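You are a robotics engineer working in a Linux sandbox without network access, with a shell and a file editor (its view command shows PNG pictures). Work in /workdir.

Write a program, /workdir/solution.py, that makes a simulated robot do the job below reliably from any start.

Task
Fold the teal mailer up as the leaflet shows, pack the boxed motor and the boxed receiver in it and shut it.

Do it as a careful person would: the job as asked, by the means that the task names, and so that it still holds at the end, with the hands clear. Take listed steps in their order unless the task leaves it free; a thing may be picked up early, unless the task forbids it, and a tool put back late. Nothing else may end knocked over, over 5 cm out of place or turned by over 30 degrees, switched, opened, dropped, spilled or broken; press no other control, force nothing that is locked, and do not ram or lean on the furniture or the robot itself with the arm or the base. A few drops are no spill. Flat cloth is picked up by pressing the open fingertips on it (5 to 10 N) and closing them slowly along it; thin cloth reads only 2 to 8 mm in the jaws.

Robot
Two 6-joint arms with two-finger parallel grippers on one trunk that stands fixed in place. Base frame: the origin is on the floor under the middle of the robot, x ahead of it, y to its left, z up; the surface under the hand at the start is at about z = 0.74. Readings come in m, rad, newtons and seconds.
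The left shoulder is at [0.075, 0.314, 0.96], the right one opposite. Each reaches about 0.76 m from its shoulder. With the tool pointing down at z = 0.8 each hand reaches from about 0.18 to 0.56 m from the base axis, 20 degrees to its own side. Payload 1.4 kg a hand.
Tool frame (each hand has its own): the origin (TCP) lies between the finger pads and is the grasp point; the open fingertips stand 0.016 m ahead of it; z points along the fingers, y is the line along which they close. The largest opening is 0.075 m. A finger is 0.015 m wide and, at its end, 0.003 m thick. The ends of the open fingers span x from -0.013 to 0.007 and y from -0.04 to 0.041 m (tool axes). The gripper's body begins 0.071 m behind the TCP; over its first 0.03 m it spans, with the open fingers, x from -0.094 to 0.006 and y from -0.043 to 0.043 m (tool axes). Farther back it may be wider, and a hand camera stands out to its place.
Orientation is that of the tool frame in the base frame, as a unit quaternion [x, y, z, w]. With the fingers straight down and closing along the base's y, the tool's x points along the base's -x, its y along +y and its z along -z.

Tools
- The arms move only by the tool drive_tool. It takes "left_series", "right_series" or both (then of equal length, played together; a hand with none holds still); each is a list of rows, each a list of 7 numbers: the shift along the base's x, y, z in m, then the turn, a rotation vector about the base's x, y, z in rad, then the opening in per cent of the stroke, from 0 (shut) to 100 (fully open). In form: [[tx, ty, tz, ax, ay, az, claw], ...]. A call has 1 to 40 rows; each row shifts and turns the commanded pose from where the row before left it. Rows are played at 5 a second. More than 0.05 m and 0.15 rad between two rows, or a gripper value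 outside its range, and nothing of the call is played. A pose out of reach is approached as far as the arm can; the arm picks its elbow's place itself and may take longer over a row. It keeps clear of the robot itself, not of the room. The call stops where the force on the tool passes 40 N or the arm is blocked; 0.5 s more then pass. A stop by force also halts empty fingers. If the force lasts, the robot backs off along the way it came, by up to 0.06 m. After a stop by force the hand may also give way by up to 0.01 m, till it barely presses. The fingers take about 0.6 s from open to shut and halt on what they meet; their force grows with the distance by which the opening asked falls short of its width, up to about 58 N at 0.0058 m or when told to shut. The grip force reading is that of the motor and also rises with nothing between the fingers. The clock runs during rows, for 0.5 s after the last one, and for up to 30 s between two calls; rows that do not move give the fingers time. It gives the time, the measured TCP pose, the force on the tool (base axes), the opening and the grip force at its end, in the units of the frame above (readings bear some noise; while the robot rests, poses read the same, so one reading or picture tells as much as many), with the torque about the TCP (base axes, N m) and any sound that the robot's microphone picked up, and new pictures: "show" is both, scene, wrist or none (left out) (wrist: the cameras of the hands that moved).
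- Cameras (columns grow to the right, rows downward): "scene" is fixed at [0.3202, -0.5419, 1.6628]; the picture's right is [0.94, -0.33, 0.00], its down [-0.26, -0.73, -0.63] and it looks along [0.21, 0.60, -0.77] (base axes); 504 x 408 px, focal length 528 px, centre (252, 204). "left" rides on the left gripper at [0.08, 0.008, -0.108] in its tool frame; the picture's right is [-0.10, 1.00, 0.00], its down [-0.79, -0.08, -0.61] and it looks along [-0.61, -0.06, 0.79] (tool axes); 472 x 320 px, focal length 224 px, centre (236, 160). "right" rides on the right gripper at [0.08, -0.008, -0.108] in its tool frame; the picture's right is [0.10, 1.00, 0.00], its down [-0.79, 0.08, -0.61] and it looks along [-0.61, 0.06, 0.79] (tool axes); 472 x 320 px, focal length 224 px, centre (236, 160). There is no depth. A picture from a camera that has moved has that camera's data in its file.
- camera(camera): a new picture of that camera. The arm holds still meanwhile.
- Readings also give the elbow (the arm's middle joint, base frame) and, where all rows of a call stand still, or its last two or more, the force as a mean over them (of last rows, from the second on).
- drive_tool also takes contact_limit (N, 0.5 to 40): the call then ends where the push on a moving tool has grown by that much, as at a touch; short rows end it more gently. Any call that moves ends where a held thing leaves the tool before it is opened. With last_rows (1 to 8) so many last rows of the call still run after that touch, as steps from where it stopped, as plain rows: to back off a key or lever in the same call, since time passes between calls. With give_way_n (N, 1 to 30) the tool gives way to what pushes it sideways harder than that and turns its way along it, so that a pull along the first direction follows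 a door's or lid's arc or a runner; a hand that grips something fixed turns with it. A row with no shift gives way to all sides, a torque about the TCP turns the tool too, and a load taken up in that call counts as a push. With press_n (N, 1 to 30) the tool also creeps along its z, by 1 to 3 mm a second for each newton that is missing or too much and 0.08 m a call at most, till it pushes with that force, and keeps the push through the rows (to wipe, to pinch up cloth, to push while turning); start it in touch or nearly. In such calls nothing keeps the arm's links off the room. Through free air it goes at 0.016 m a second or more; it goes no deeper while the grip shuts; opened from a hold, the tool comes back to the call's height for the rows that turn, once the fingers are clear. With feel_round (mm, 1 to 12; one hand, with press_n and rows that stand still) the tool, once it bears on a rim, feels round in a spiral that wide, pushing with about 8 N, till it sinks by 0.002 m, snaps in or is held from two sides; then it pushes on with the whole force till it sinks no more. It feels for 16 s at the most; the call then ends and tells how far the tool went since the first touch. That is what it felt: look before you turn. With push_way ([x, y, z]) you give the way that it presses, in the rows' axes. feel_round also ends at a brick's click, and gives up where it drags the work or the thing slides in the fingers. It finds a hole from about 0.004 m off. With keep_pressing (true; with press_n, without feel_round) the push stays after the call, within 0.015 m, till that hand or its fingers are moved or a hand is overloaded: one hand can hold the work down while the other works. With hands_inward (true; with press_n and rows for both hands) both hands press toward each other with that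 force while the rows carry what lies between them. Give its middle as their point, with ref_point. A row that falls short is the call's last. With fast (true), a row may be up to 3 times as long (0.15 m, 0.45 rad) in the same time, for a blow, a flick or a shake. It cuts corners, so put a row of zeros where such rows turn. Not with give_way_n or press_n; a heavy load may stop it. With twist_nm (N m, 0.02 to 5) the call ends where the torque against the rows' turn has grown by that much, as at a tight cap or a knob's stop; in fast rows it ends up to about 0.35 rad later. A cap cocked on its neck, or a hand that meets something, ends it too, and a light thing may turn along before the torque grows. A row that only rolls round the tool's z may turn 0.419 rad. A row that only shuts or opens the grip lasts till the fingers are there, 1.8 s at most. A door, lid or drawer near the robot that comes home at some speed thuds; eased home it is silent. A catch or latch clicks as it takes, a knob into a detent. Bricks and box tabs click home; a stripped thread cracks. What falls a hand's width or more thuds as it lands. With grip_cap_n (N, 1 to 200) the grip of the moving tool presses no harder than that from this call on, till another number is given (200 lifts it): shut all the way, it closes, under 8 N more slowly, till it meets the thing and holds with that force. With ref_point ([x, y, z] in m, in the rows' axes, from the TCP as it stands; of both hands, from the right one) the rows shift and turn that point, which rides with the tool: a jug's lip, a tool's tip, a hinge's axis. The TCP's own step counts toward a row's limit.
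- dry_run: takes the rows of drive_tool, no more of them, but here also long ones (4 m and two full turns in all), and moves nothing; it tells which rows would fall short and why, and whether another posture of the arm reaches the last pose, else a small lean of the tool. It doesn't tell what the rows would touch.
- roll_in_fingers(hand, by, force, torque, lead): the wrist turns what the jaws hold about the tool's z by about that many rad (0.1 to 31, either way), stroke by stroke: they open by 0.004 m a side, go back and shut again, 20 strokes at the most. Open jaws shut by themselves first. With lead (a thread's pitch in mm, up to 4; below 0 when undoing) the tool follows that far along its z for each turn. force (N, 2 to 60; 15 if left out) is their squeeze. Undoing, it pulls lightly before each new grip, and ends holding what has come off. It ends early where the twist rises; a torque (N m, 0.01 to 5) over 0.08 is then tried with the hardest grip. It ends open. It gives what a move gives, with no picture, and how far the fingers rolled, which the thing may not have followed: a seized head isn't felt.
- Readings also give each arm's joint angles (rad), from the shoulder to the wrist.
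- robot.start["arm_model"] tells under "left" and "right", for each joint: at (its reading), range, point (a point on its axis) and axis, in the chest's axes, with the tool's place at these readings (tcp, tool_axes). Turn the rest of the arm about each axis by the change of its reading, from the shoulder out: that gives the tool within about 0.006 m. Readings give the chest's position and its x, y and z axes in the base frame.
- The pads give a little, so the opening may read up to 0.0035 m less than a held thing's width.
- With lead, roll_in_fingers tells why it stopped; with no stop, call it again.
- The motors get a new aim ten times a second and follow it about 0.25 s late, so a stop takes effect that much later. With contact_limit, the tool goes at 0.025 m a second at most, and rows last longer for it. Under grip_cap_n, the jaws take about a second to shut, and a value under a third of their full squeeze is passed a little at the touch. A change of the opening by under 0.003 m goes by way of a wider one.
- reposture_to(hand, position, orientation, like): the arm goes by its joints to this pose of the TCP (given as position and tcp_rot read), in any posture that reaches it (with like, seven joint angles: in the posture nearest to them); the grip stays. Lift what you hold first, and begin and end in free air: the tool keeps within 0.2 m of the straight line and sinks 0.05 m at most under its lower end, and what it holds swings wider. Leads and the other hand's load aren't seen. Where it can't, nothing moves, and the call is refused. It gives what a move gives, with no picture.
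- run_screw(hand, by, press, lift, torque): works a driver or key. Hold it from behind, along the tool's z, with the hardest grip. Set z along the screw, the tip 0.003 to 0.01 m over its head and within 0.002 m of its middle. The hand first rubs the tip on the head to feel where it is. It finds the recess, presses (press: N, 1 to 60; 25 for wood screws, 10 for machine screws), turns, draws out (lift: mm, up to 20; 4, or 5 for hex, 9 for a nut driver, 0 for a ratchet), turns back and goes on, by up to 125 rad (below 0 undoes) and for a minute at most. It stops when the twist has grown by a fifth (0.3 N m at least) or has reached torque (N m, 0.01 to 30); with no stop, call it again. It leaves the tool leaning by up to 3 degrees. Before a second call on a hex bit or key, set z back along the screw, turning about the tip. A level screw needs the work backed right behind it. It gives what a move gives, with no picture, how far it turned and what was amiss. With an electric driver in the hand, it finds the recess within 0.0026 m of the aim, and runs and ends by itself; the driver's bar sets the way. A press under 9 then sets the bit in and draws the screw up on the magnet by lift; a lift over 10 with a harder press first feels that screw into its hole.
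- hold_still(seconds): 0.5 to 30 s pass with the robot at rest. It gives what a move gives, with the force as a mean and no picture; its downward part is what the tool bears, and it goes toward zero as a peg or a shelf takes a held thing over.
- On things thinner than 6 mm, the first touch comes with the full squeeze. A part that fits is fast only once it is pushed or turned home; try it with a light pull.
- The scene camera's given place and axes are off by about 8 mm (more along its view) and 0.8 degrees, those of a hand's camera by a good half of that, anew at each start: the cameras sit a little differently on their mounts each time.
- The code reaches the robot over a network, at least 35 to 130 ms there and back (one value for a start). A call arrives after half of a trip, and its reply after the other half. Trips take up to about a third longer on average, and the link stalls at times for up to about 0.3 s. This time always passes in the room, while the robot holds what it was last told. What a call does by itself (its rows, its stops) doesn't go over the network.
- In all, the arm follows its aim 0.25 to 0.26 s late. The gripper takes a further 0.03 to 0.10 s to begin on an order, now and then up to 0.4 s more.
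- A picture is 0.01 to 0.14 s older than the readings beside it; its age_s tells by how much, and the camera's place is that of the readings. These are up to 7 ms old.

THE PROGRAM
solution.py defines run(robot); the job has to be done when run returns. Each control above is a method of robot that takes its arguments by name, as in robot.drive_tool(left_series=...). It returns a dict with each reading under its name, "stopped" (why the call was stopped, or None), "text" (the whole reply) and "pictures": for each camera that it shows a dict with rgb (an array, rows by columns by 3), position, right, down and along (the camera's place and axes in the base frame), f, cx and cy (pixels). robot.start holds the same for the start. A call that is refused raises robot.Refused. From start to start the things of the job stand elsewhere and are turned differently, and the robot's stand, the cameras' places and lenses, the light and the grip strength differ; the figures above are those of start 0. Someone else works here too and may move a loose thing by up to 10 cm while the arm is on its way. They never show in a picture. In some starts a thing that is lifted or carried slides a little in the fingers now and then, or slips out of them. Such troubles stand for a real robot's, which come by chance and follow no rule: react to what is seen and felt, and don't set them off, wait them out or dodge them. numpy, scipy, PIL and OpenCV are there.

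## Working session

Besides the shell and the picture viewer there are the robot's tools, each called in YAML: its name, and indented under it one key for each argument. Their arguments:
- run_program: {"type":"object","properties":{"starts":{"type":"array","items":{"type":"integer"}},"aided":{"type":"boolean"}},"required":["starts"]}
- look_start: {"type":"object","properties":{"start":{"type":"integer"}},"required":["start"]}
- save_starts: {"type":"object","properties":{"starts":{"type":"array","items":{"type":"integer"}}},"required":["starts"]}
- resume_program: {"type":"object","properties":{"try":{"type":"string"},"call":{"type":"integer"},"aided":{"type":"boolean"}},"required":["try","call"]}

Start 0 reads:
time_s: 0.0
left_position: [0.2912, 0.5607, 0.952]
left_tcp_rot: [-0.002, 1.0, 0.006, 0.0]
left_force: [0.0, -0.9, 0.0]
left_ft_torque: [-0.01, 0.0, -0.02]
left_gripper_width: 0.0747
left_grip_force: 0.1
left_joint angles: [-0.754, 0.408, 0.0, 1.442, 1.283, 1.581, -0.752]
left_elbow: [0.1497, 0.386, 1.1998]
right_position: [0.2845, -0.4308, 0.9948]
right_tcp_rot: [0.002, 1.0, -0.005, 0.0]
right_force: [-0.1, -0.1, 0.3]
right_ft_torque: [0.01, 0.01, 0.01]
right_gripper_width: 0.0749
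right_grip_force: 0.0
right_joint angles: [-0.447, 0.098, 0.0, 1.665, 1.375, 1.581, -0.445]
right_elbow: [0.1, -0.3209, 1.2259]
chest position: [-0.0, 0.0001, 0.96]
chest axes: [[1.0, -0.0002, 0.0], [0.0002, 1.0, 0.0], [0.0, 0.0, 1.0]]
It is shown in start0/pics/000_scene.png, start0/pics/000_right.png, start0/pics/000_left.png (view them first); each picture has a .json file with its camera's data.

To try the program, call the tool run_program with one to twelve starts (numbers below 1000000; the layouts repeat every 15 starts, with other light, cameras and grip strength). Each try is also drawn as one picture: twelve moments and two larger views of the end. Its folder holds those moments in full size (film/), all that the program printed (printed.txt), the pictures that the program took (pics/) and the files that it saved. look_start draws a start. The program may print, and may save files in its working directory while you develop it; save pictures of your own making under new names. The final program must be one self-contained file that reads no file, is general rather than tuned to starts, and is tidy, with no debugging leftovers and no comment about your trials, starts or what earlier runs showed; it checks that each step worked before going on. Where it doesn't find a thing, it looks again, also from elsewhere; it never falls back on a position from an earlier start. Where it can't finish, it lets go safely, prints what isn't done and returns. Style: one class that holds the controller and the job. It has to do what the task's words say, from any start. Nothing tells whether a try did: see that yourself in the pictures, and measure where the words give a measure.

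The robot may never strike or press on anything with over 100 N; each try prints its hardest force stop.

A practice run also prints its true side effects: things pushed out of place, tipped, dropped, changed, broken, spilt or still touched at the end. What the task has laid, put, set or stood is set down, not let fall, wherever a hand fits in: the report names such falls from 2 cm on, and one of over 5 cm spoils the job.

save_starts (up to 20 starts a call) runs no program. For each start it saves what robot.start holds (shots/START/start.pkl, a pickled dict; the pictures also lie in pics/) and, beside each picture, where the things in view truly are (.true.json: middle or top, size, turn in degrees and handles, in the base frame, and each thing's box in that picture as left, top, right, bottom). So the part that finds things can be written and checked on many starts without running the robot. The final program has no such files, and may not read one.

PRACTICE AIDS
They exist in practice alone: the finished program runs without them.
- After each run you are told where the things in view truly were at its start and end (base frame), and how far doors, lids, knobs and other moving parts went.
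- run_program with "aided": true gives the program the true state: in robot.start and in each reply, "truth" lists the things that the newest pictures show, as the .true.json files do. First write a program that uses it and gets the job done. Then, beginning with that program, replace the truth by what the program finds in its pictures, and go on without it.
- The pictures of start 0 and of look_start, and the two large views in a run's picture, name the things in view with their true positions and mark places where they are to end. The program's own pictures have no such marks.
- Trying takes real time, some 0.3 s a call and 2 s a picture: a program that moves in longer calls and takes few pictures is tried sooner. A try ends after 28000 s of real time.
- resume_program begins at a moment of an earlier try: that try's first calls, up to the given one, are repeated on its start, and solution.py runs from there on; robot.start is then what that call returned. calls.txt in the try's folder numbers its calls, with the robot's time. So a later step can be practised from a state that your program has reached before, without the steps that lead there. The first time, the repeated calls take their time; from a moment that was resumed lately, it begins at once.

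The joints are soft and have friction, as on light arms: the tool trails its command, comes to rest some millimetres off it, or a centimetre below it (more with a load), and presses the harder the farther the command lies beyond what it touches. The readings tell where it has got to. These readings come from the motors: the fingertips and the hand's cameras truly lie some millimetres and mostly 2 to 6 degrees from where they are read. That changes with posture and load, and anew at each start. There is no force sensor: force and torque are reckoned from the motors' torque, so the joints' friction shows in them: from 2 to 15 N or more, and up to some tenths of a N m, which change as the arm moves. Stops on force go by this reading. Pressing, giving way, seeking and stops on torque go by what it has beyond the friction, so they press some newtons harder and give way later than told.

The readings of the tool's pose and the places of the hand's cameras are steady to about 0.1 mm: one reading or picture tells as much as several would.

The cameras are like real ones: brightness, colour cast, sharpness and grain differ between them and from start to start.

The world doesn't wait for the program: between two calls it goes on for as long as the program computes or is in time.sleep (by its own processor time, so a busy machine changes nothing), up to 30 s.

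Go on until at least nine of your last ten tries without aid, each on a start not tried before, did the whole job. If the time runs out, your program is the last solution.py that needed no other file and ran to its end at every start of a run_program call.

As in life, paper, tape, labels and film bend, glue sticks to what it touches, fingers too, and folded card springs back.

```bash
cd /workdir; ls -laR . | head -50; cat start0/pics/*.json; nproc; free -g; python3 -V
```

```text
.:
total 16
drwxr-xr-x  4 agent agent 4096 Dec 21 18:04 .
drwxr-xr-x 22 root  root  4096 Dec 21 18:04 ..
drwxr-xr-x  2 agent agent 4096 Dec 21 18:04 pics
drwxr-xr-x  3 agent agent 4096 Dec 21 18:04 start0

./pics:
total 8
drwxr-xr-x 2 agent agent 4096 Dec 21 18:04 .
drwxr-xr-x 4 agent agent 4096 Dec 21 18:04 ..

./start0:
total 12
drwxr-xr-x 3 agent agent 4096 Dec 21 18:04 .
drwxr-xr-x 4 agent agent 4096 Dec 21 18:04 ..
drwxr-xr-x 2 agent agent 4096 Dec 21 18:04 pics

./start0/pics:
total 724
drwxr-xr-x 2 agent agent   4096 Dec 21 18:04 .
drwxr-xr-x 3 agent agent   4096 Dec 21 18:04 ..
-rw-r--r-- 1 agent agent    198 Jan  1  1970 000_left.json
-rw-r--r-- 1 agent agent 203570 Jan  1  1970 000_left.png
-rw-r--r-- 1 agent agent    199 Jan  1  1970 000_right.json
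-rw-r--r-- 1 agent agent 219392 Jan  1  1970 000_right.png
-rw-r--r-- 1 agent agent    198 Jan  1  1970 000_scene.json
-rw-r--r-- 1 agent agent 292639 Jan  1  1970 000_scene.png
{"position": [0.212, 0.5665, 1.0599], "right": [0.0947, 0.9954, 0.0124], "down": [0.7869, -0.0825, 0.6115], "along": [0.6098, -0.0482, -0.7912], "f": 223.9, "cx": 236.0, "cy": 160.0, "age_s": 0.036}{"position": [0.2058, -0.4369, 1.1025], "right": [-0.0945, 0.9955, -0.0116], "down": [0.7869, 0.0818, 0.6116], "along": [0.6098, 0.0487, -0.791], "f": 223.9, "cx": 236.0, "cy": 160.0, "age_s": 0.037}{"position": [0.3202, -0.5419, 1.6628], "right": [0.9425, -0.3341, 0.0], "down": [-0.2582, -0.7283, -0.6347], "along": [0.2121, 0.5982, -0.7727], "f": 527.5, "cx": 252.0, "cy": 204.0, "age_s": 0.08}2
               total        used        free      shared  buff/cache   available
Mem:               3           0           3           0           0           3
Swap:              0           0           0
Python 3.13.15
```

View /workdir/start0/pics/000_scene.png

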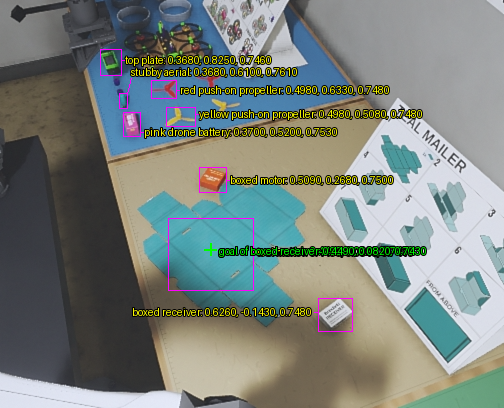

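View /workdir/start0/pics/000_right.png

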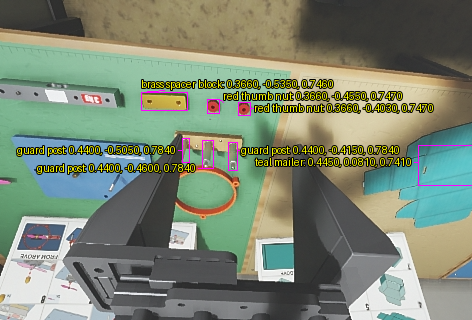

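View /workdir/start0/pics/000_left.png

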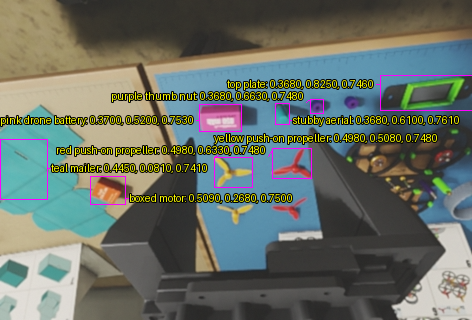

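save_starts:
  starts: [0,1,2,3,4,5,6,7,8,9,10,11,12,13,14]

```text
shots/0: start.pkl, pics/000_scene.true.json, pics/000_right.true.json, pics/000_left.true.json
shots/1: start.pkl, pics/000_scene.true.json, pics/000_right.true.json, pics/000_left.true.json
shots/2: start.pkl, pics/000_scene.true.json, pics/000_right.true.json, pics/000_left.true.json
shots/3: start.pkl, pics/000_scene.true.json, pics/000_right.true.json, pics/000_left.true.json
shots/4: start.pkl, pics/000_scene.true.json, pics/000_right.true.json, pics/000_left.true.json
shots/5: start.pkl, pics/000_scene.true.json, pics/000_right.true.json, pics/000_left.true.json
shots/6: start.pkl, pics/000_scene.true.json, pics/000_right.true.json, pics/000_left.true.json
shots/7: start.pkl, pics/000_scene.true.json, pics/000_right.true.json, pics/000_left.true.json
shots/8: start.pkl, pics/000_scene.true.json, pics/000_right.true.json, pics/000_left.true.json
shots/9: start.pkl, pics/000_scene.true.json, pics/000_right.true.json, pics/000_left.true.json
shots/10: start.pkl, pics/000_scene.true.json, pics/000_right.true.json, pics/000_left.true.json
shots/11: start.pkl, pics/000_scene.true.json, pics/000_right.true.json, pics/000_left.true.json
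shots/12: start.pkl, pics/000_scene.true.json, pics/000_right.true.json, pics/000_left.true.json
shots/13: start.pkl, pics/000_scene.true.json, pics/000_right.true.json, pics/000_left.true.json
shots/14: start.pkl, pics/000_scene.true.json, pics/000_right.true.json, pics/000_left.true.json
```

look_start:
  start: 1

```text
time_s: 0.0
left_position: [0.2736, 0.4444, 1.0057]
left_tcp_rot: [-0.001, 1.0, 0.006, -0.003]
left_force: [-1.0, -0.4, 0.1]
left_ft_torque: [0.03, 0.0, 0.02]
left_gripper_width: 0.075
left_grip_force: 0.0
left_joint angles: [-0.504, 0.091, 0.0, 1.63, 1.421, 1.583, -0.503]
left_elbow: [0.0972, 0.319, 1.2241]
right_position: [0.333, -0.2116, 0.9522]
right_tcp_rot: [-0.001, 1.0, 0.003, 0.003]
right_force: [-0.4, 0.0, 0.0]
right_ft_torque: [0.03, 0.0, -0.01]
right_gripper_width: 0.0753
right_grip_force: 0.0
right_joint angles: [0.269, 0.216, 0.0, 1.695, 1.225, 1.566, 0.267]
right_elbow: [0.133, -0.2821, 1.2184]
chest position: [0.0001, -0.0, 0.9599]
chest axes: [[1.0, -0.0002, 0.0], [0.0002, 1.0, 0.0], [0.0, 0.0, 1.0]]
pictures: runs/002_start1/pics/000_scene.png, runs/002_start1/pics/000_right.png, runs/002_start1/pics/000_left.png
```

```bash
cd /workdir; ls -R shots/0; cat shots/0/pics/000_scene.true.json; python3 -c "
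import pickle
d=pickle.load(open('shots/0/start.pkl','rb'))
for k,v in d.items():
    if k=='pictures':
        for c,p in v.items(): print(c,{a:(b if a!='rgb' else b.shape) for a,b in p.items()})
    else: print(k,':',v)
"; python3 -c "import cv2,scipy,numpy;print(cv2.__version__,scipy.__version__,numpy.__version__)"; pip list 2>/dev/null
```

```text
shots/0:
pics
start.pkl

shots/0/pics:
000_left.json
000_left.png
000_left.true.json
000_right.json
000_right.png
000_right.true.json
000_scene.json
000_scene.png
000_scene.true.json
{"time_s": 0.0, "things": [{"name": "teal mailer", "centre": [0.445, 0.081, 0.741], "size": [0.166, 0.089, 0.003], "yaw": -65.0, "tilt": 0, "foot_top_z": [0.74, 0.743], "box": [168, 218, 253, 290]}, {"name": "boxed motor", "centre": [0.509, 0.268, 0.75], "size": [0.046, 0.046, 0.02], "yaw": 137.0, "tilt": 0, "foot_top_z": [0.74, 0.76], "box": [199, 167, 226, 192]}, {"name": "teal mailer inside", "top": [0.449, 0.082, 0.743], "size": [0.122, 0.062], "yaw": -65.0}, {"name": "boxed receiver", "centre": [0.626, -0.143, 0.748], "size": [0.054, 0.036, 0.016], "yaw": 17.0, "tilt": 0, "foot_top_z": [0.74, 0.756], "box": [318, 298, 352, 331]}, {"name": "stubby aerial", "centre": [0.368, 0.61, 0.761], "size": [0.015, 0.015, 0.042], "yaw": -90.0, "tilt": 0, "foot_top_z": [0.74, 0.782], "box": [119, 93, 127, 108]}, {"name": "pink drone battery", "centre": [0.37, 0.52, 0.753], "size": [0.06, 0.03, 0.027], "yaw": -93.0, "tilt": 0, "foot_top_z": [0.74, 0.767], "box": [123, 112, 140, 136]}, {"name": "purple thumb nut", "centre": [0.368, 0.663, 0.748], "size": [0.016, 0.016, 0.016], "yaw": -90.0, "tilt": 0, "foot_top_z": [0.74, 0.756]}, {"name": "red thumb nut", "centre": [0.366, -0.403, 0.747], "size": [0.02, 0.02, 0.014], "yaw": -90.0, "tilt": 0, "foot_top_z":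 [0.74, 0.754]}, {"name": "red thumb nut", "centre": [0.366, -0.455, 0.747], "size": [0.02, 0.02, 0.014], "yaw": -90.0, "tilt": 0, "foot_top_z": [0.74, 0.754]}, {"name": "guard post", "centre": [0.44, -0.415, 0.784], "size": [0.016, 0.016, 0.076], "yaw": -90.0, "tilt": 0, "foot_top_z": [0.746, 0.822]}, {"name": "guard post", "centre": [0.44, -0.46, 0.784], "size": [0.016, 0.016, 0.076], "yaw": -90.0, "tilt": 0, "foot_top_z": [0.746, 0.822]}, {"name": "guard post", "centre": [0.44, -0.505, 0.784], "size": [0.016, 0.016, 0.076], "yaw": -90.0, "tilt": 0, "foot_top_z": [0.746, 0.822]}, {"name": "brass spacer block", "centre": [0.366, -0.535, 0.746], "size": [0.071, 0.024, 0.012], "yaw": -87.0, "tilt": 0, "foot_top_z": [0.74, 0.752]}, {"name": "yellow push-on propeller", "centre": [0.498, 0.508, 0.748], "size": [0.071, 0.077, 0.016], "yaw": -39.0, "tilt": 0, "foot_top_z": [0.74, 0.756], "box": [166, 107, 195, 126]}, {"name": "red push-on propeller", "centre": [0.498, 0.633, 0.748], "size": [0.071, 0.077, 0.016], "yaw": -70.0, "tilt": 0, "foot_top_z": [0.74, 0.756], "box": [151, 80, 176, 98]}, {"name": "top plate", "centre": [0.368, 0.825, 0.746], "size": [0.126, 0.036, 0.012], "yaw": -88.0, "tilt": 0, "foot_top_z": [0.74, 0.751], "box": [100, 49, 121, 75]}]}stopped : None
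text : time_s: 0.0
left_position: [0.2912, 0.5607, 0.952]
left_tcp_rot: [-0.002, 1.0, 0.006, 0.0]
left_force: [0.0, -0.9, 0.0]
left_ft_torque: [-0.01, 0.0, -0.02]
left_gripper_width: 0.0747
left_grip_force: 0.1
left_joint angles: [-0.754, 0.408, 0.0, 1.442, 1.283, 1.581, -0.752]
left_elbow: [0.1497, 0.386, 1.1998]
right_position: [0.2845, -0.4308, 0.9948]
right_tcp_rot: [0.002, 1.0, -0.005, 0.0]
right_force: [-0.1, -0.1, 0.3]
right_ft_torque: [0.01, 0.01, 0.01]
right_gripper_width: 0.0749
right_grip_force: 0.0
right_joint angles: [-0.447, 0.098, 0.0, 1.665, 1.375, 1.581, -0.445]
right_elbow: [0.1, -0.3209, 1.2259]
chest position: [-0.0, 0.0001, 0.96]
chest axes: [[1.0, -0.0002, 0.0], [0.0002, 1.0, 0.0], [0.0, 0.0, 1.0]]
time_s : 0.0
left_position : [0.2912, 0.5607, 0.952]
left_tcp_rot : [-0.002, 1.0, 0.006, 0.0]
left_force : [0.0, -0.9, 0.0]
left_ft_torque : [-0.01, 0.0, -0.02]
left_gripper_width : 0.0747
left_grip_force : 0.1
left_joint angles : [-0.754, 0.408, 0.0, 1.442, 1.283, 1.581, -0.752]
left_elbow : [0.1497, 0.386, 1.1998]
right_position : [0.2845, -0.4308, 0.9948]
right_tcp_rot : [0.002, 1.0, -0.005, 0.0]
right_force : [-0.1, -0.1, 0.3]
right_ft_torque : [0.01, 0.01, 0.01]
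right_gripper_width : 0.0749
right_grip_force : 0.0
right_joint angles : [-0.447, 0.098, 0.0, 1.665, 1.375, 1.581, -0.445]
right_elbow : [0.1, -0.3209, 1.2259]
chest position : [-0.0, 0.0001, 0.96]
chest axes : [[1.0, -0.0002, 0.0], [0.0002, 1.0, 0.0], [0.0, 0.0, 1.0]]
scene {'position': array([ 0.3202, -0.5419,  1.6628]), 'right': array([ 0.9425, -0.3341,  0.    ]), 'down': array([-0.2582, -0.7283, -0.6347]), 'along': array([ 0.2121,  0.5982, -0.7727]), 'f': 527.5, 'cx': 252.0, 'cy': 204.0, 'age_s': 0.08, 'rgb': (408, 504, 3)}
right {'position': array([ 0.2058, -0.4369,  1.1025]), 'right': array([-0.0945,  0.9955, -0.0116]), 'down': array([0.7869, 0.0818, 0.6116]), 'along': array([ 0.6098,  0.0487, -0.791 ]), 'f': 223.9, 'cx': 236.0, 'cy': 160.0, 'age_s': 0.037, 'rgb': (320, 472, 3)}
left {'position': array([0.212 , 0.5665, 1.0599]), 'right': array([0.0947, 0.9954, 0.0124]), 'down': array([ 0.7869, -0.0825,  0.6115]), 'along': array([ 0.6098, -0.0482, -0.7912]), 'f': 223.9, 'cx': 236.0, 'cy': 160.0, 'age_s': 0.036, 'rgb': (320, 472, 3)}
arm_model : {'left': {'at': [-0.75451, 0.40893, 0.0, 1.44112, 1.28317, 1.58074, -0.75171], 'range': [[-2.58309, 3.01942], [-1.53589, 2.05949], [0.0, 0.0], [0.03491, 3.05433], [-1.53589, 1.53589], [0.03491, 3.10669], [-2.05949, 2.05949]], 'point': [[0.06, 0.3, -0.0409], [0.0746, 0.3137, 0.0], [0.0746, 0.3137, 0.0], [0.1511, 0.3856, 0.2422], [0.3347, 0.5582, 0.2324], [0.3639, 0.5857, 0.1587], [0.3351, 0.5591, 0.1231]], 'axis': [[0.0, 0.0, -1.0], [-0.685, 0.7286, 0.0], [0.0, 0.0, 0.0], [-0.685, 0.7286, 0.0], [-0.685, 0.7286, 0.0], [0.7286, 0.6849, 0.0083], [0.0008, -0.0129, 0.9999]], 'slides': [False, False, False, False, False, False, False], 'tcp': [0.291, 0.5607, -0.0079], 'tool_axes': [[-1.0, -0.0029, 0.0008], [-0.0029, 0.9999, 0.013],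 [-0.0008, 0.0129, -0.9999]]}, 'right': {'at': [-0.44733, 0.09756, 0.0, 1.66435, 1.37532, 1.58092, -0.44436], 'range': [[-2.58309, 3.01942], [-1.53589, 2.05949], [0.0, 0.0], [0.03491, 3.05433], [-1.53589, 1.53589], [0.03491, 3.10669], [-2.05949, 2.05949]], 'point': [[0.06, -0.3, -0.0409], [0.078, -0.3086, 0.0], [0.078, -0.3086, 0.0], [0.1012, -0.3198, 0.2627], [0.3284, -0.4287, 0.2751], [0.3643, -0.446, 0.2012], [0.3286, -0.4293, 0.1658]], 'axis': [[0.0, 0.0, 1.0], [0.4326, 0.9016, 0.0], [0.0, 0.0, 0.0], [0.4326, 0.9016, 0.0], [0.4326, 0.9016, 0.0], [-0.9016, 0.4326, -0.0042], [-0.0006, -0.011, -0.9999]], 'slides': [False, False, False, False, False, False, False], 'tcp': [0.2846, -0.4306, 0.0348], 'tool_axes': [[-1.0, 0.0029, 0.0005], [0.0029, 0.9999, -0.011], [-0.0006, -0.011, -0.9999]]}}
4.12.0 1.16.1 2.3.5
```

```bash
cd /workdir; python3 -c "
from PIL import Image
ims=[Image.open(f'shots/{i}/pics/000_scene.png') for i in range(15)]
W,H=504,408
M=Image.new('RGB',(W*4,H*4))
for i,im in enumerate(ims): M.paste(im,((i%4)*W,(i//4)*H))
M.save('pics/all_scene.png')
ims[0].resize((W*3,H*3),Image.LANCZOS).save('pics/s0.png')
"
```

```text
(no output)
```

View /workdir/pics/all_scene.png

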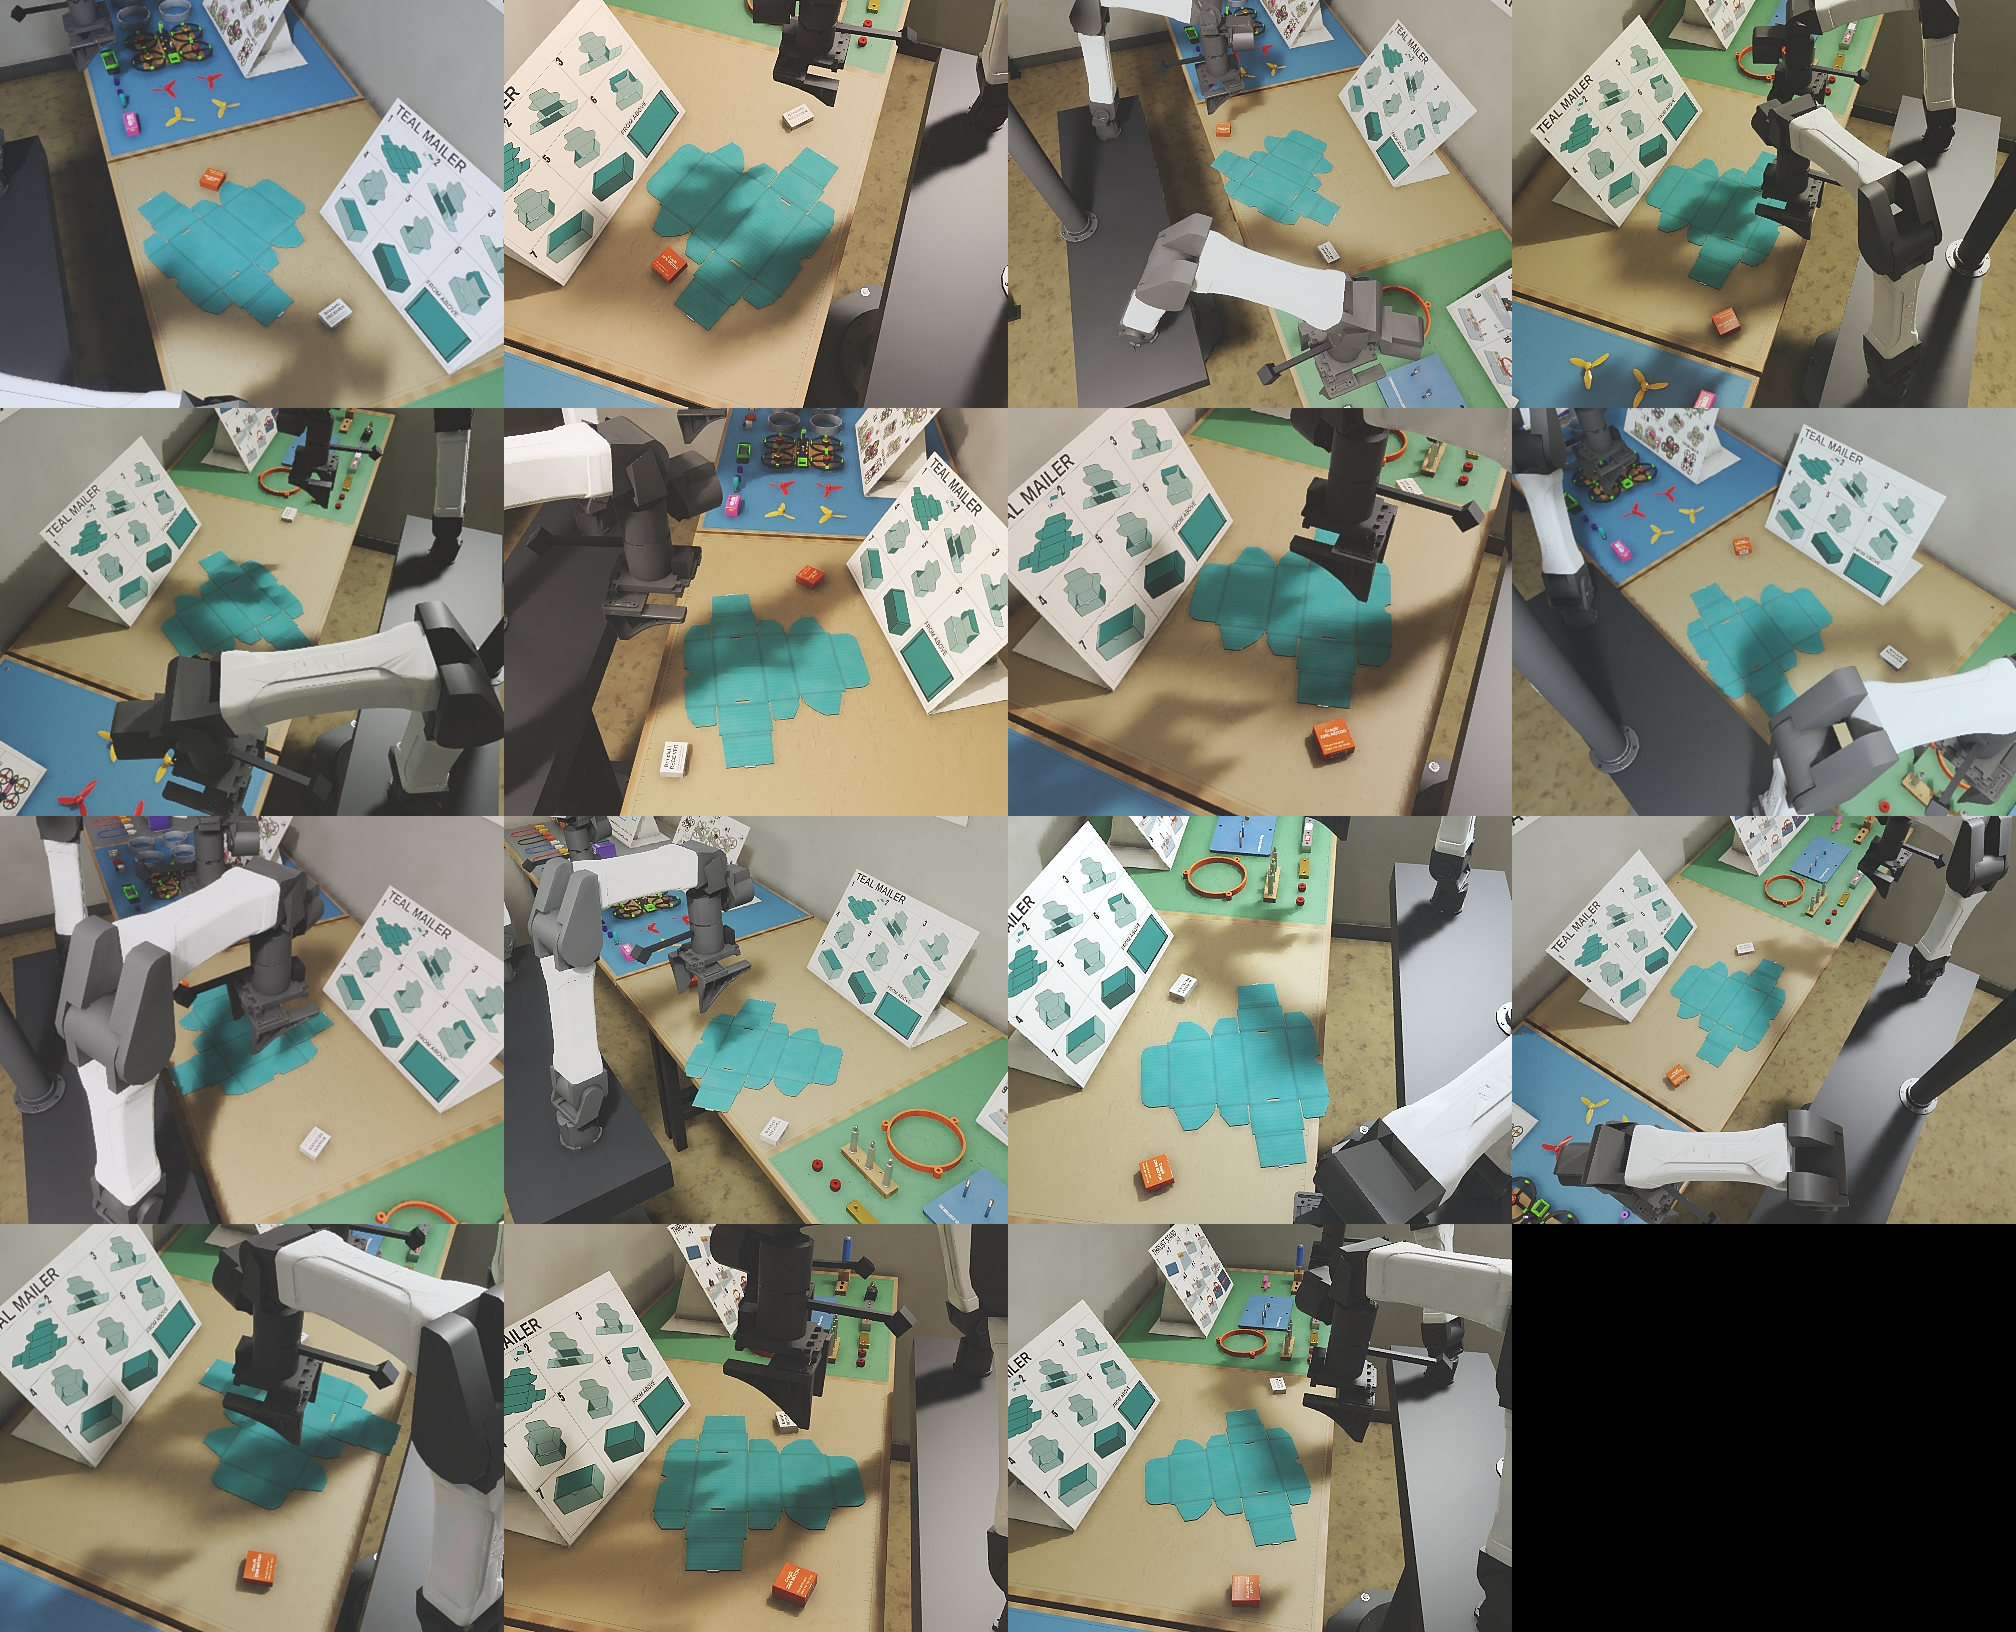

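View /workdir/pics/s0.png

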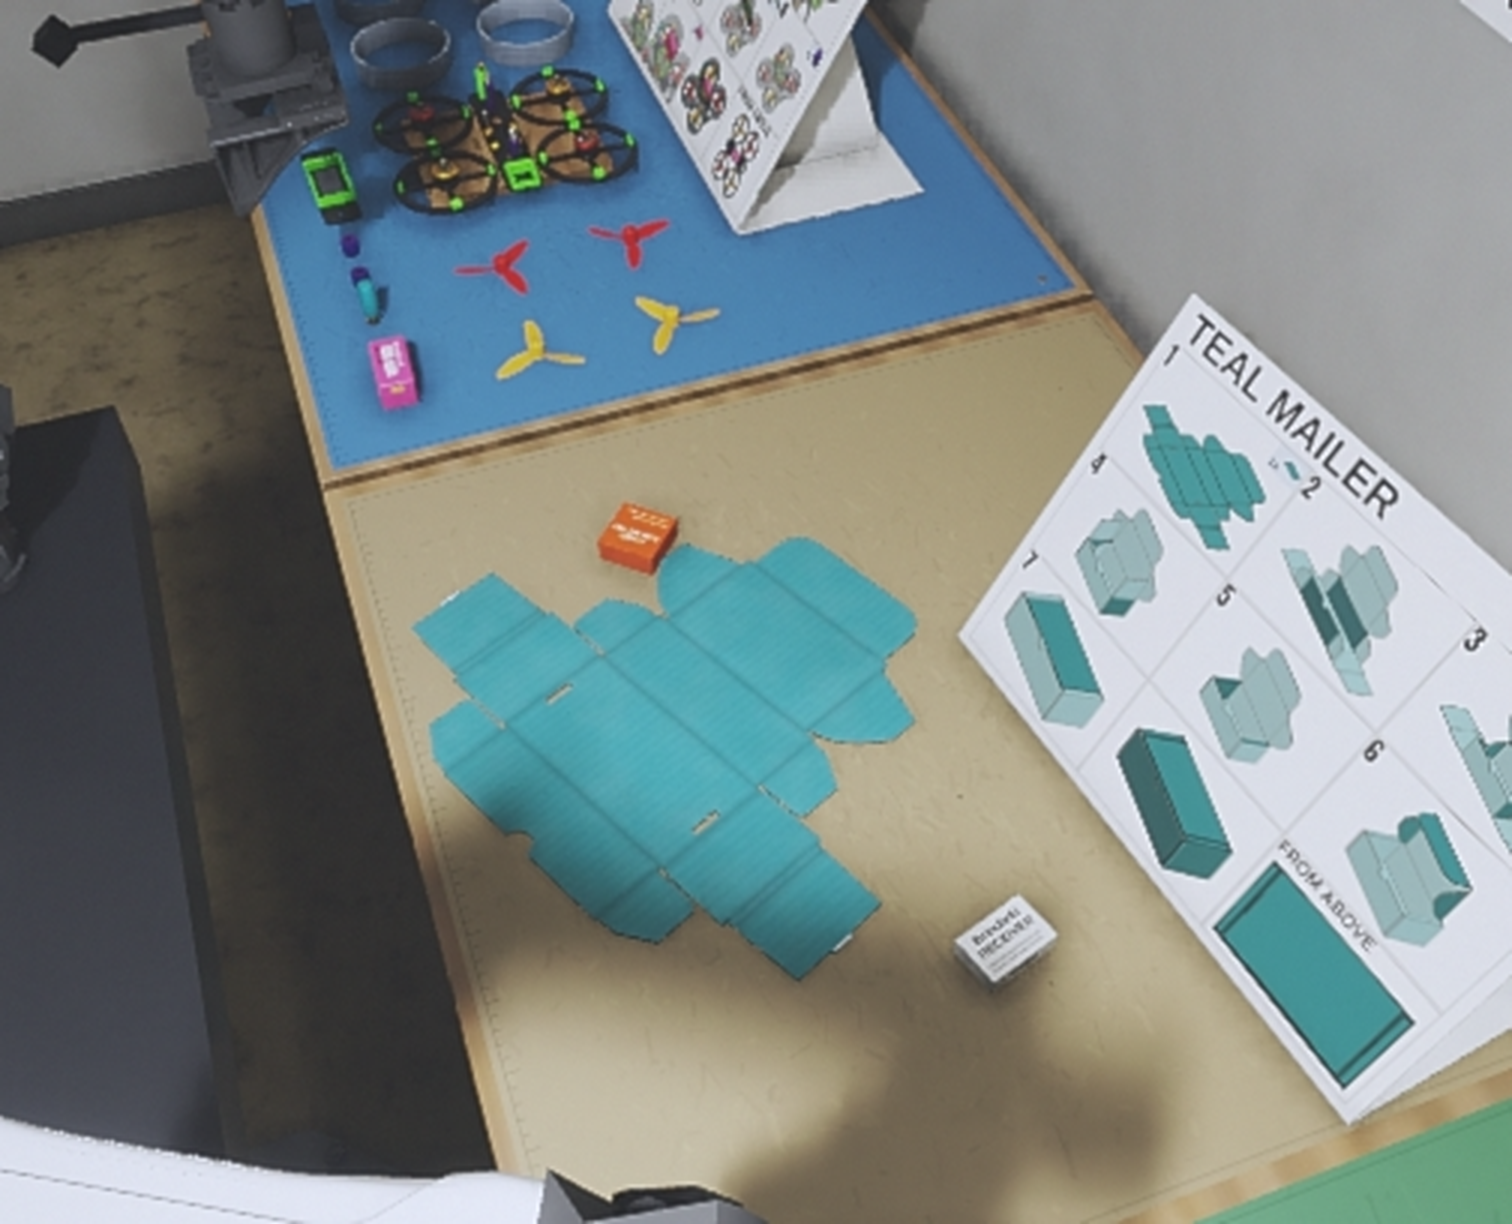

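```bash
cd /workdir; python3 -c "
import json,pickle
for i in range(15):
    d=pickle.load(open(f'shots/{i}/start.pkl','rb'))
    T={}
    for c in ['scene','left','right']:
        for t in json.load(open(f'shots/{i}/pics/000_{c}.true.json'))['things']:
            T[t['name']]=t
    s=''
    for n in ['teal mailer','teal mailer inside','boxed motor','boxed receiver']:
        t=T.get(n)
        s+=f\" | {t.get('centre',t.get('top'))} {t['size'] if i==0 or n=='teal mailer' else ''} {t['yaw']}\" if t else ' | -'
    print(i,s)
    print('    cam',d['pictures']['scene']['position'],d['pictures']['scene']['f'],d['left_position'],d['right_position'],d['chest position'],d['chest axes'][0], d['arm_model']['left']['point'][0], [n for n in T if 'leaf' in n or 'card' in n])
"
```

```text
0  | [0.445, 0.081, 0.741] [0.166, 0.089, 0.003] -65.0 | [0.449, 0.082, 0.743] [0.122, 0.062] -65.0 | [0.509, 0.268, 0.75] [0.046, 0.046, 0.02] 137.0 | [0.626, -0.143, 0.748] [0.054, 0.036, 0.016] 17.0
    cam [ 0.3202 -0.5419  1.6628] 527.5 [0.2912, 0.5607, 0.952] [0.2845, -0.4308, 0.9948] [-0.0, 0.0001, 0.96] [1.0, -0.0002, 0.0] [0.06, 0.3, -0.0409] []
1  | [0.394, -0.004, 0.741] [0.166, 0.089, 0.003] -110.0 | [0.398, -0.006, 0.743]  -110.0 | [0.531, 0.111, 0.75]  156.0 | [0.397, -0.266, 0.748]  -132.0
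    cam [0.2936 0.3713 1.694 ] 546.8 [0.2736, 0.4444, 1.0057] [0.333, -0.2116, 0.9522] [0.0001, -0.0, 0.9599] [1.0, -0.0002, 0.0] [0.06, 0.3, -0.0409] []
2  | [0.474, 0.051, 0.741] [0.166, 0.089, 0.003] -51.0 | [0.477, 0.054, 0.743]  -51.0 | [0.395, 0.311, 0.75]  159.0 | [0.536, -0.211, 0.748]  97.0
    cam [ 0.204  -0.6106  1.6758] 399.7 [0.336, 0.2057, 0.9802] [0.3502, -0.4936, 0.9519] [-0.0001, 0.0, 0.96] [1.0, 0.0, 0.0] [0.06, 0.3, -0.0409] []
3  | [0.452, -0.034, 0.741] [0.166, 0.089, 0.003] -96.0 | [0.456, -0.034, 0.743]  -96.0 | [0.39, 0.242, 0.75]  45.0 | [0.404, -0.3, 0.748]  23.0
    cam [0.1686 0.6887 1.8522] 560.5 [0.262, 0.0811, 0.9807] [0.3353, -0.207, 0.9519] [-0.0001, 0.0, 0.9599] [1.0, -0.0002, 0.0] [0.06, 0.3, -0.0409] []
4  | [0.492, -0.094, 0.741] [0.166, 0.089, 0.003] -33.0 | [0.494, -0.091, 0.743]  -33.0 | [0.445, 0.208, 0.75]  -13.0 | [0.5, -0.455, 0.748]  -90.0
    cam [0.2261 0.5631 1.5754] 415.4 [0.2936, 0.4168, 0.9837] [0.3663, -0.3171, 0.953] [-0.0001, -0.0003, 0.96] [1.0, -0.0002, 0.0] [0.06, 0.3, -0.0409] []
5  | [0.387, 0.044, 0.741] [0.166, 0.089, 0.003] -79.0 | [0.391, 0.045, 0.743]  -79.0 | [0.518, 0.308, 0.75]  -123.0 | [0.304, -0.157, 0.748]  91.0
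    cam [ 0.4638 -0.5821  1.5035] 533.1 [0.2398, 0.4934, 0.9894] [0.2575, -0.0859, 1.0019] [-0.0001, -0.0, 0.9599] [1.0, -0.0002, 0.0] [0.06, 0.3, -0.0409] []
6  | [0.404, -0.028, 0.741] [0.166, 0.089, 0.003] -74.0 | [0.408, -0.026, 0.743]  -74.0 | [0.315, 0.216, 0.75]  -140.0 | [0.361, -0.377, 0.748]  -51.0
    cam [0.2555 0.5827 1.4657] 560.5 [0.3266, 0.0784, 0.9534] [0.3212, -0.2252, 0.9998] [0.0001, 0.0002, 0.9599] [1.0, -0.0002, 0.0] [0.06, 0.3, -0.0409] []
7  | [0.313, 0.066, 0.741] [0.166, 0.089, 0.003] -102.0 | [0.317, 0.065, 0.743]  -102.0 | [0.53, 0.301, 0.75]  -30.0 | [0.543, -0.215, 0.748]  -90.0
    cam [-0.0305 -0.3895  1.6521] 444.9 [0.2937, 0.5581, 0.9528] [0.2823, -0.4319, 0.9806] [-0.0001, 0.0002, 0.96] [1.0, 0.0, 0.0] [0.06, 0.3, -0.0409] []
8  | [0.392, 0.039, 0.741] [0.166, 0.089, 0.003] 8.0 | [0.392, 0.043, 0.743]  8.0 | [0.281, 0.302, 0.75]  -62.0 | [0.402, -0.234, 0.748]  -151.0
    cam [ 0.1429 -0.5494  1.5154] 430.7 [0.3264, 0.2242, 0.9874] [0.3067, -0.1331, 1.007] [0.0001, 0.0001, 0.9599] [1.0, -0.0002, 0.0] [0.06, 0.3, -0.0409] []
9  | [0.472, -0.129, 0.741] [0.166, 0.089, 0.003] -139.0 | [0.475, -0.132, 0.743]  -139.0 | [0.514, 0.189, 0.75]  75.0 | [0.397, -0.391, 0.748]  28.0
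    cam [-0.0243 -1.0031  1.579 ] 560.5 [0.296, 0.4081, 0.9506] [0.3184, -0.2319, 1.0114] [-0.0, -0.0001, 0.96] [1.0, -0.0002, 0.0] [0.06, 0.3, -0.0409] []
10  | [0.391, 0.068, 0.741] [0.166, 0.089, 0.003] -76.0 | [0.395, 0.068, 0.743]  -76.0 | [0.548, 0.307, 0.75]  119.0 | [0.587, -0.097, 0.748]  71.0
    cam [0.3467 0.6539 1.619 ] 560.5 [0.2317, 0.4949, 0.9924] [0.2888, -0.4256, 0.9506] [0.0002, 0.0001, 0.9597] [1.0, 0.0, 0.0] [0.06, 0.3, -0.0409] []
11  | [0.485, -0.05, 0.741] [0.166, 0.089, 0.003] -88.0 | [0.489, -0.05, 0.743]  -88.0 | [0.521, 0.229, 0.75]  -107.0 | [0.601, -0.247, 0.748]  -136.0
    cam [0.1309 0.4185 1.7007] 365.2 [0.2722, 0.4474, 1.0024] [0.2525, -0.4754, 0.9937] [0.0001, 0.0002, 0.96] [1.0, -0.0002, 0.0] [0.06, 0.3, -0.0409] []
12  | [0.383, -0.101, 0.741] [0.166, 0.089, 0.003] -4.0 | [0.383, -0.097, 0.743]  -4.0 | [0.324, 0.246, 0.75]  -78.0 | [0.451, -0.274, 0.748]  162.0
    cam [0.2126 0.5437 1.5347] 513.2 [0.3174, 0.1094, 0.9761] [0.3391, -0.1994, 0.9529] [0.0001, 0.0, 0.96] [1.0, -0.0002, 0.0] [0.06, 0.3, -0.0409] []
13  | [0.468, -0.016, 0.741] [0.166, 0.089, 0.003] 103.0 | [0.464, -0.017, 0.743]  103.0 | [0.307, 0.187, 0.75]  -104.0 | [0.389, -0.21, 0.748]  -70.0
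    cam [0.2527 0.6859 1.3234] 560.5 [0.3129, 0.1121, 0.988] [0.3606, -0.1591, 0.9535] [-0.0, -0.0, 0.9601] [1.0, -0.0002, 0.0] [0.06, 0.3, -0.0409] []
14  | [0.452, -0.05, 0.741] [0.166, 0.089, 0.003] -70.0 | [0.456, -0.049, 0.743]  -70.0 | [0.419, 0.248, 0.75]  100.0 | [0.444, -0.355, 0.748]  108.0
    cam [0.353  0.6418 1.4361] 449.3 [0.2653, 0.067, 0.9957] [0.3015, -0.554, 0.9532] [-0.0002, -0.0001, 0.96] [1.0, -0.0002, 0.0] [0.06, 0.3, -0.0409] []
```

```bash
mkdir -p /workdir/dev; cd /workdir; cat > dev/util.py <<'E'
import json,pickle,numpy as np,cv2
def load(i):
    d=pickle.load(open(f'/workdir/shots/{i}/start.pkl','rb'))
    T={}
    for c in ['scene','left','right']:
        for t in json.load(open(f'/workdir/shots/{i}/pics/000_{c}.true.json'))['things']:
            T[t['name']]=t
    return d,T
def proj(p,P):
    P=np.asarray(P,float)-np.asarray(p['position'])
    z=P@np.asarray(p['along'])
    return np.stack([p['cx']+p['f']*(P@np.asarray(p['right']))/z,p['cy']+p['f']*(P@np.asarray(p['down']))/z],-1)
def rect(p,o,ex,ey,x0,x1,y0,y1,res):
    xs=np.arange(x0,x1,res);ys=np.arange(y1,y0,-res)
    X,Y=np.meshgrid(xs,ys)
    P=np.asarray(o)+X[...,None]*ex+Y[...,None]*ey
    uv=proj(p,P).astype(np.float32)
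    return cv2.remap(p['rgb'],uv[...,0]-0.5,uv[...,1]-0.5,cv2.INTER_CUBIC)
def loadpic(path):
    p=json.load(open(path.replace('.png','.json')))
    p={k:(np.array(v) if isinstance(v,list) else v) for k,v in p.items()}
    p['rgb']=cv2.imread(path)[...,::-1].copy()
    return p
def save(path,im): cv2.imwrite(path,np.ascontiguousarray(im[...,::-1]))
E
cd dev; python3 -c "
from util import *
out=[]
for i in [10,13,5,1]:
    d,T=load(i);t=T['teal mailer'];a=np.radians(t['yaw'])
    ex=np.array([np.cos(a),np.sin(a),0]);ey=np.array([-np.sin(a),np.cos(a),0])
    im=rect(d['pictures']['scene'],[*t['centre'][:2],.743],ex,ey,-.22,.22,-.13,.25,.0005)
    out.append(im)
save('../pics/rect.png',np.vstack([np.hstack(out[:2]),np.hstack(out[2:])]))
d,T=load(13)
im=d['pictures']['scene']['rgb']
d,T=load(3);im=d['pictures']['scene']['rgb']
src=np.float32([[16,126],[129,15],[210,104],[98,243]])
dst=np.float32([[0,0],[1400,0],[1400,1200],[0,1200]])
save('../pics/leaf.png',cv2.warpPerspective(im,cv2.getPerspectiveTransform(src,dst),(1400,1200),flags=cv2.INTER_CUBIC))
"
```

```text
(no output)
```

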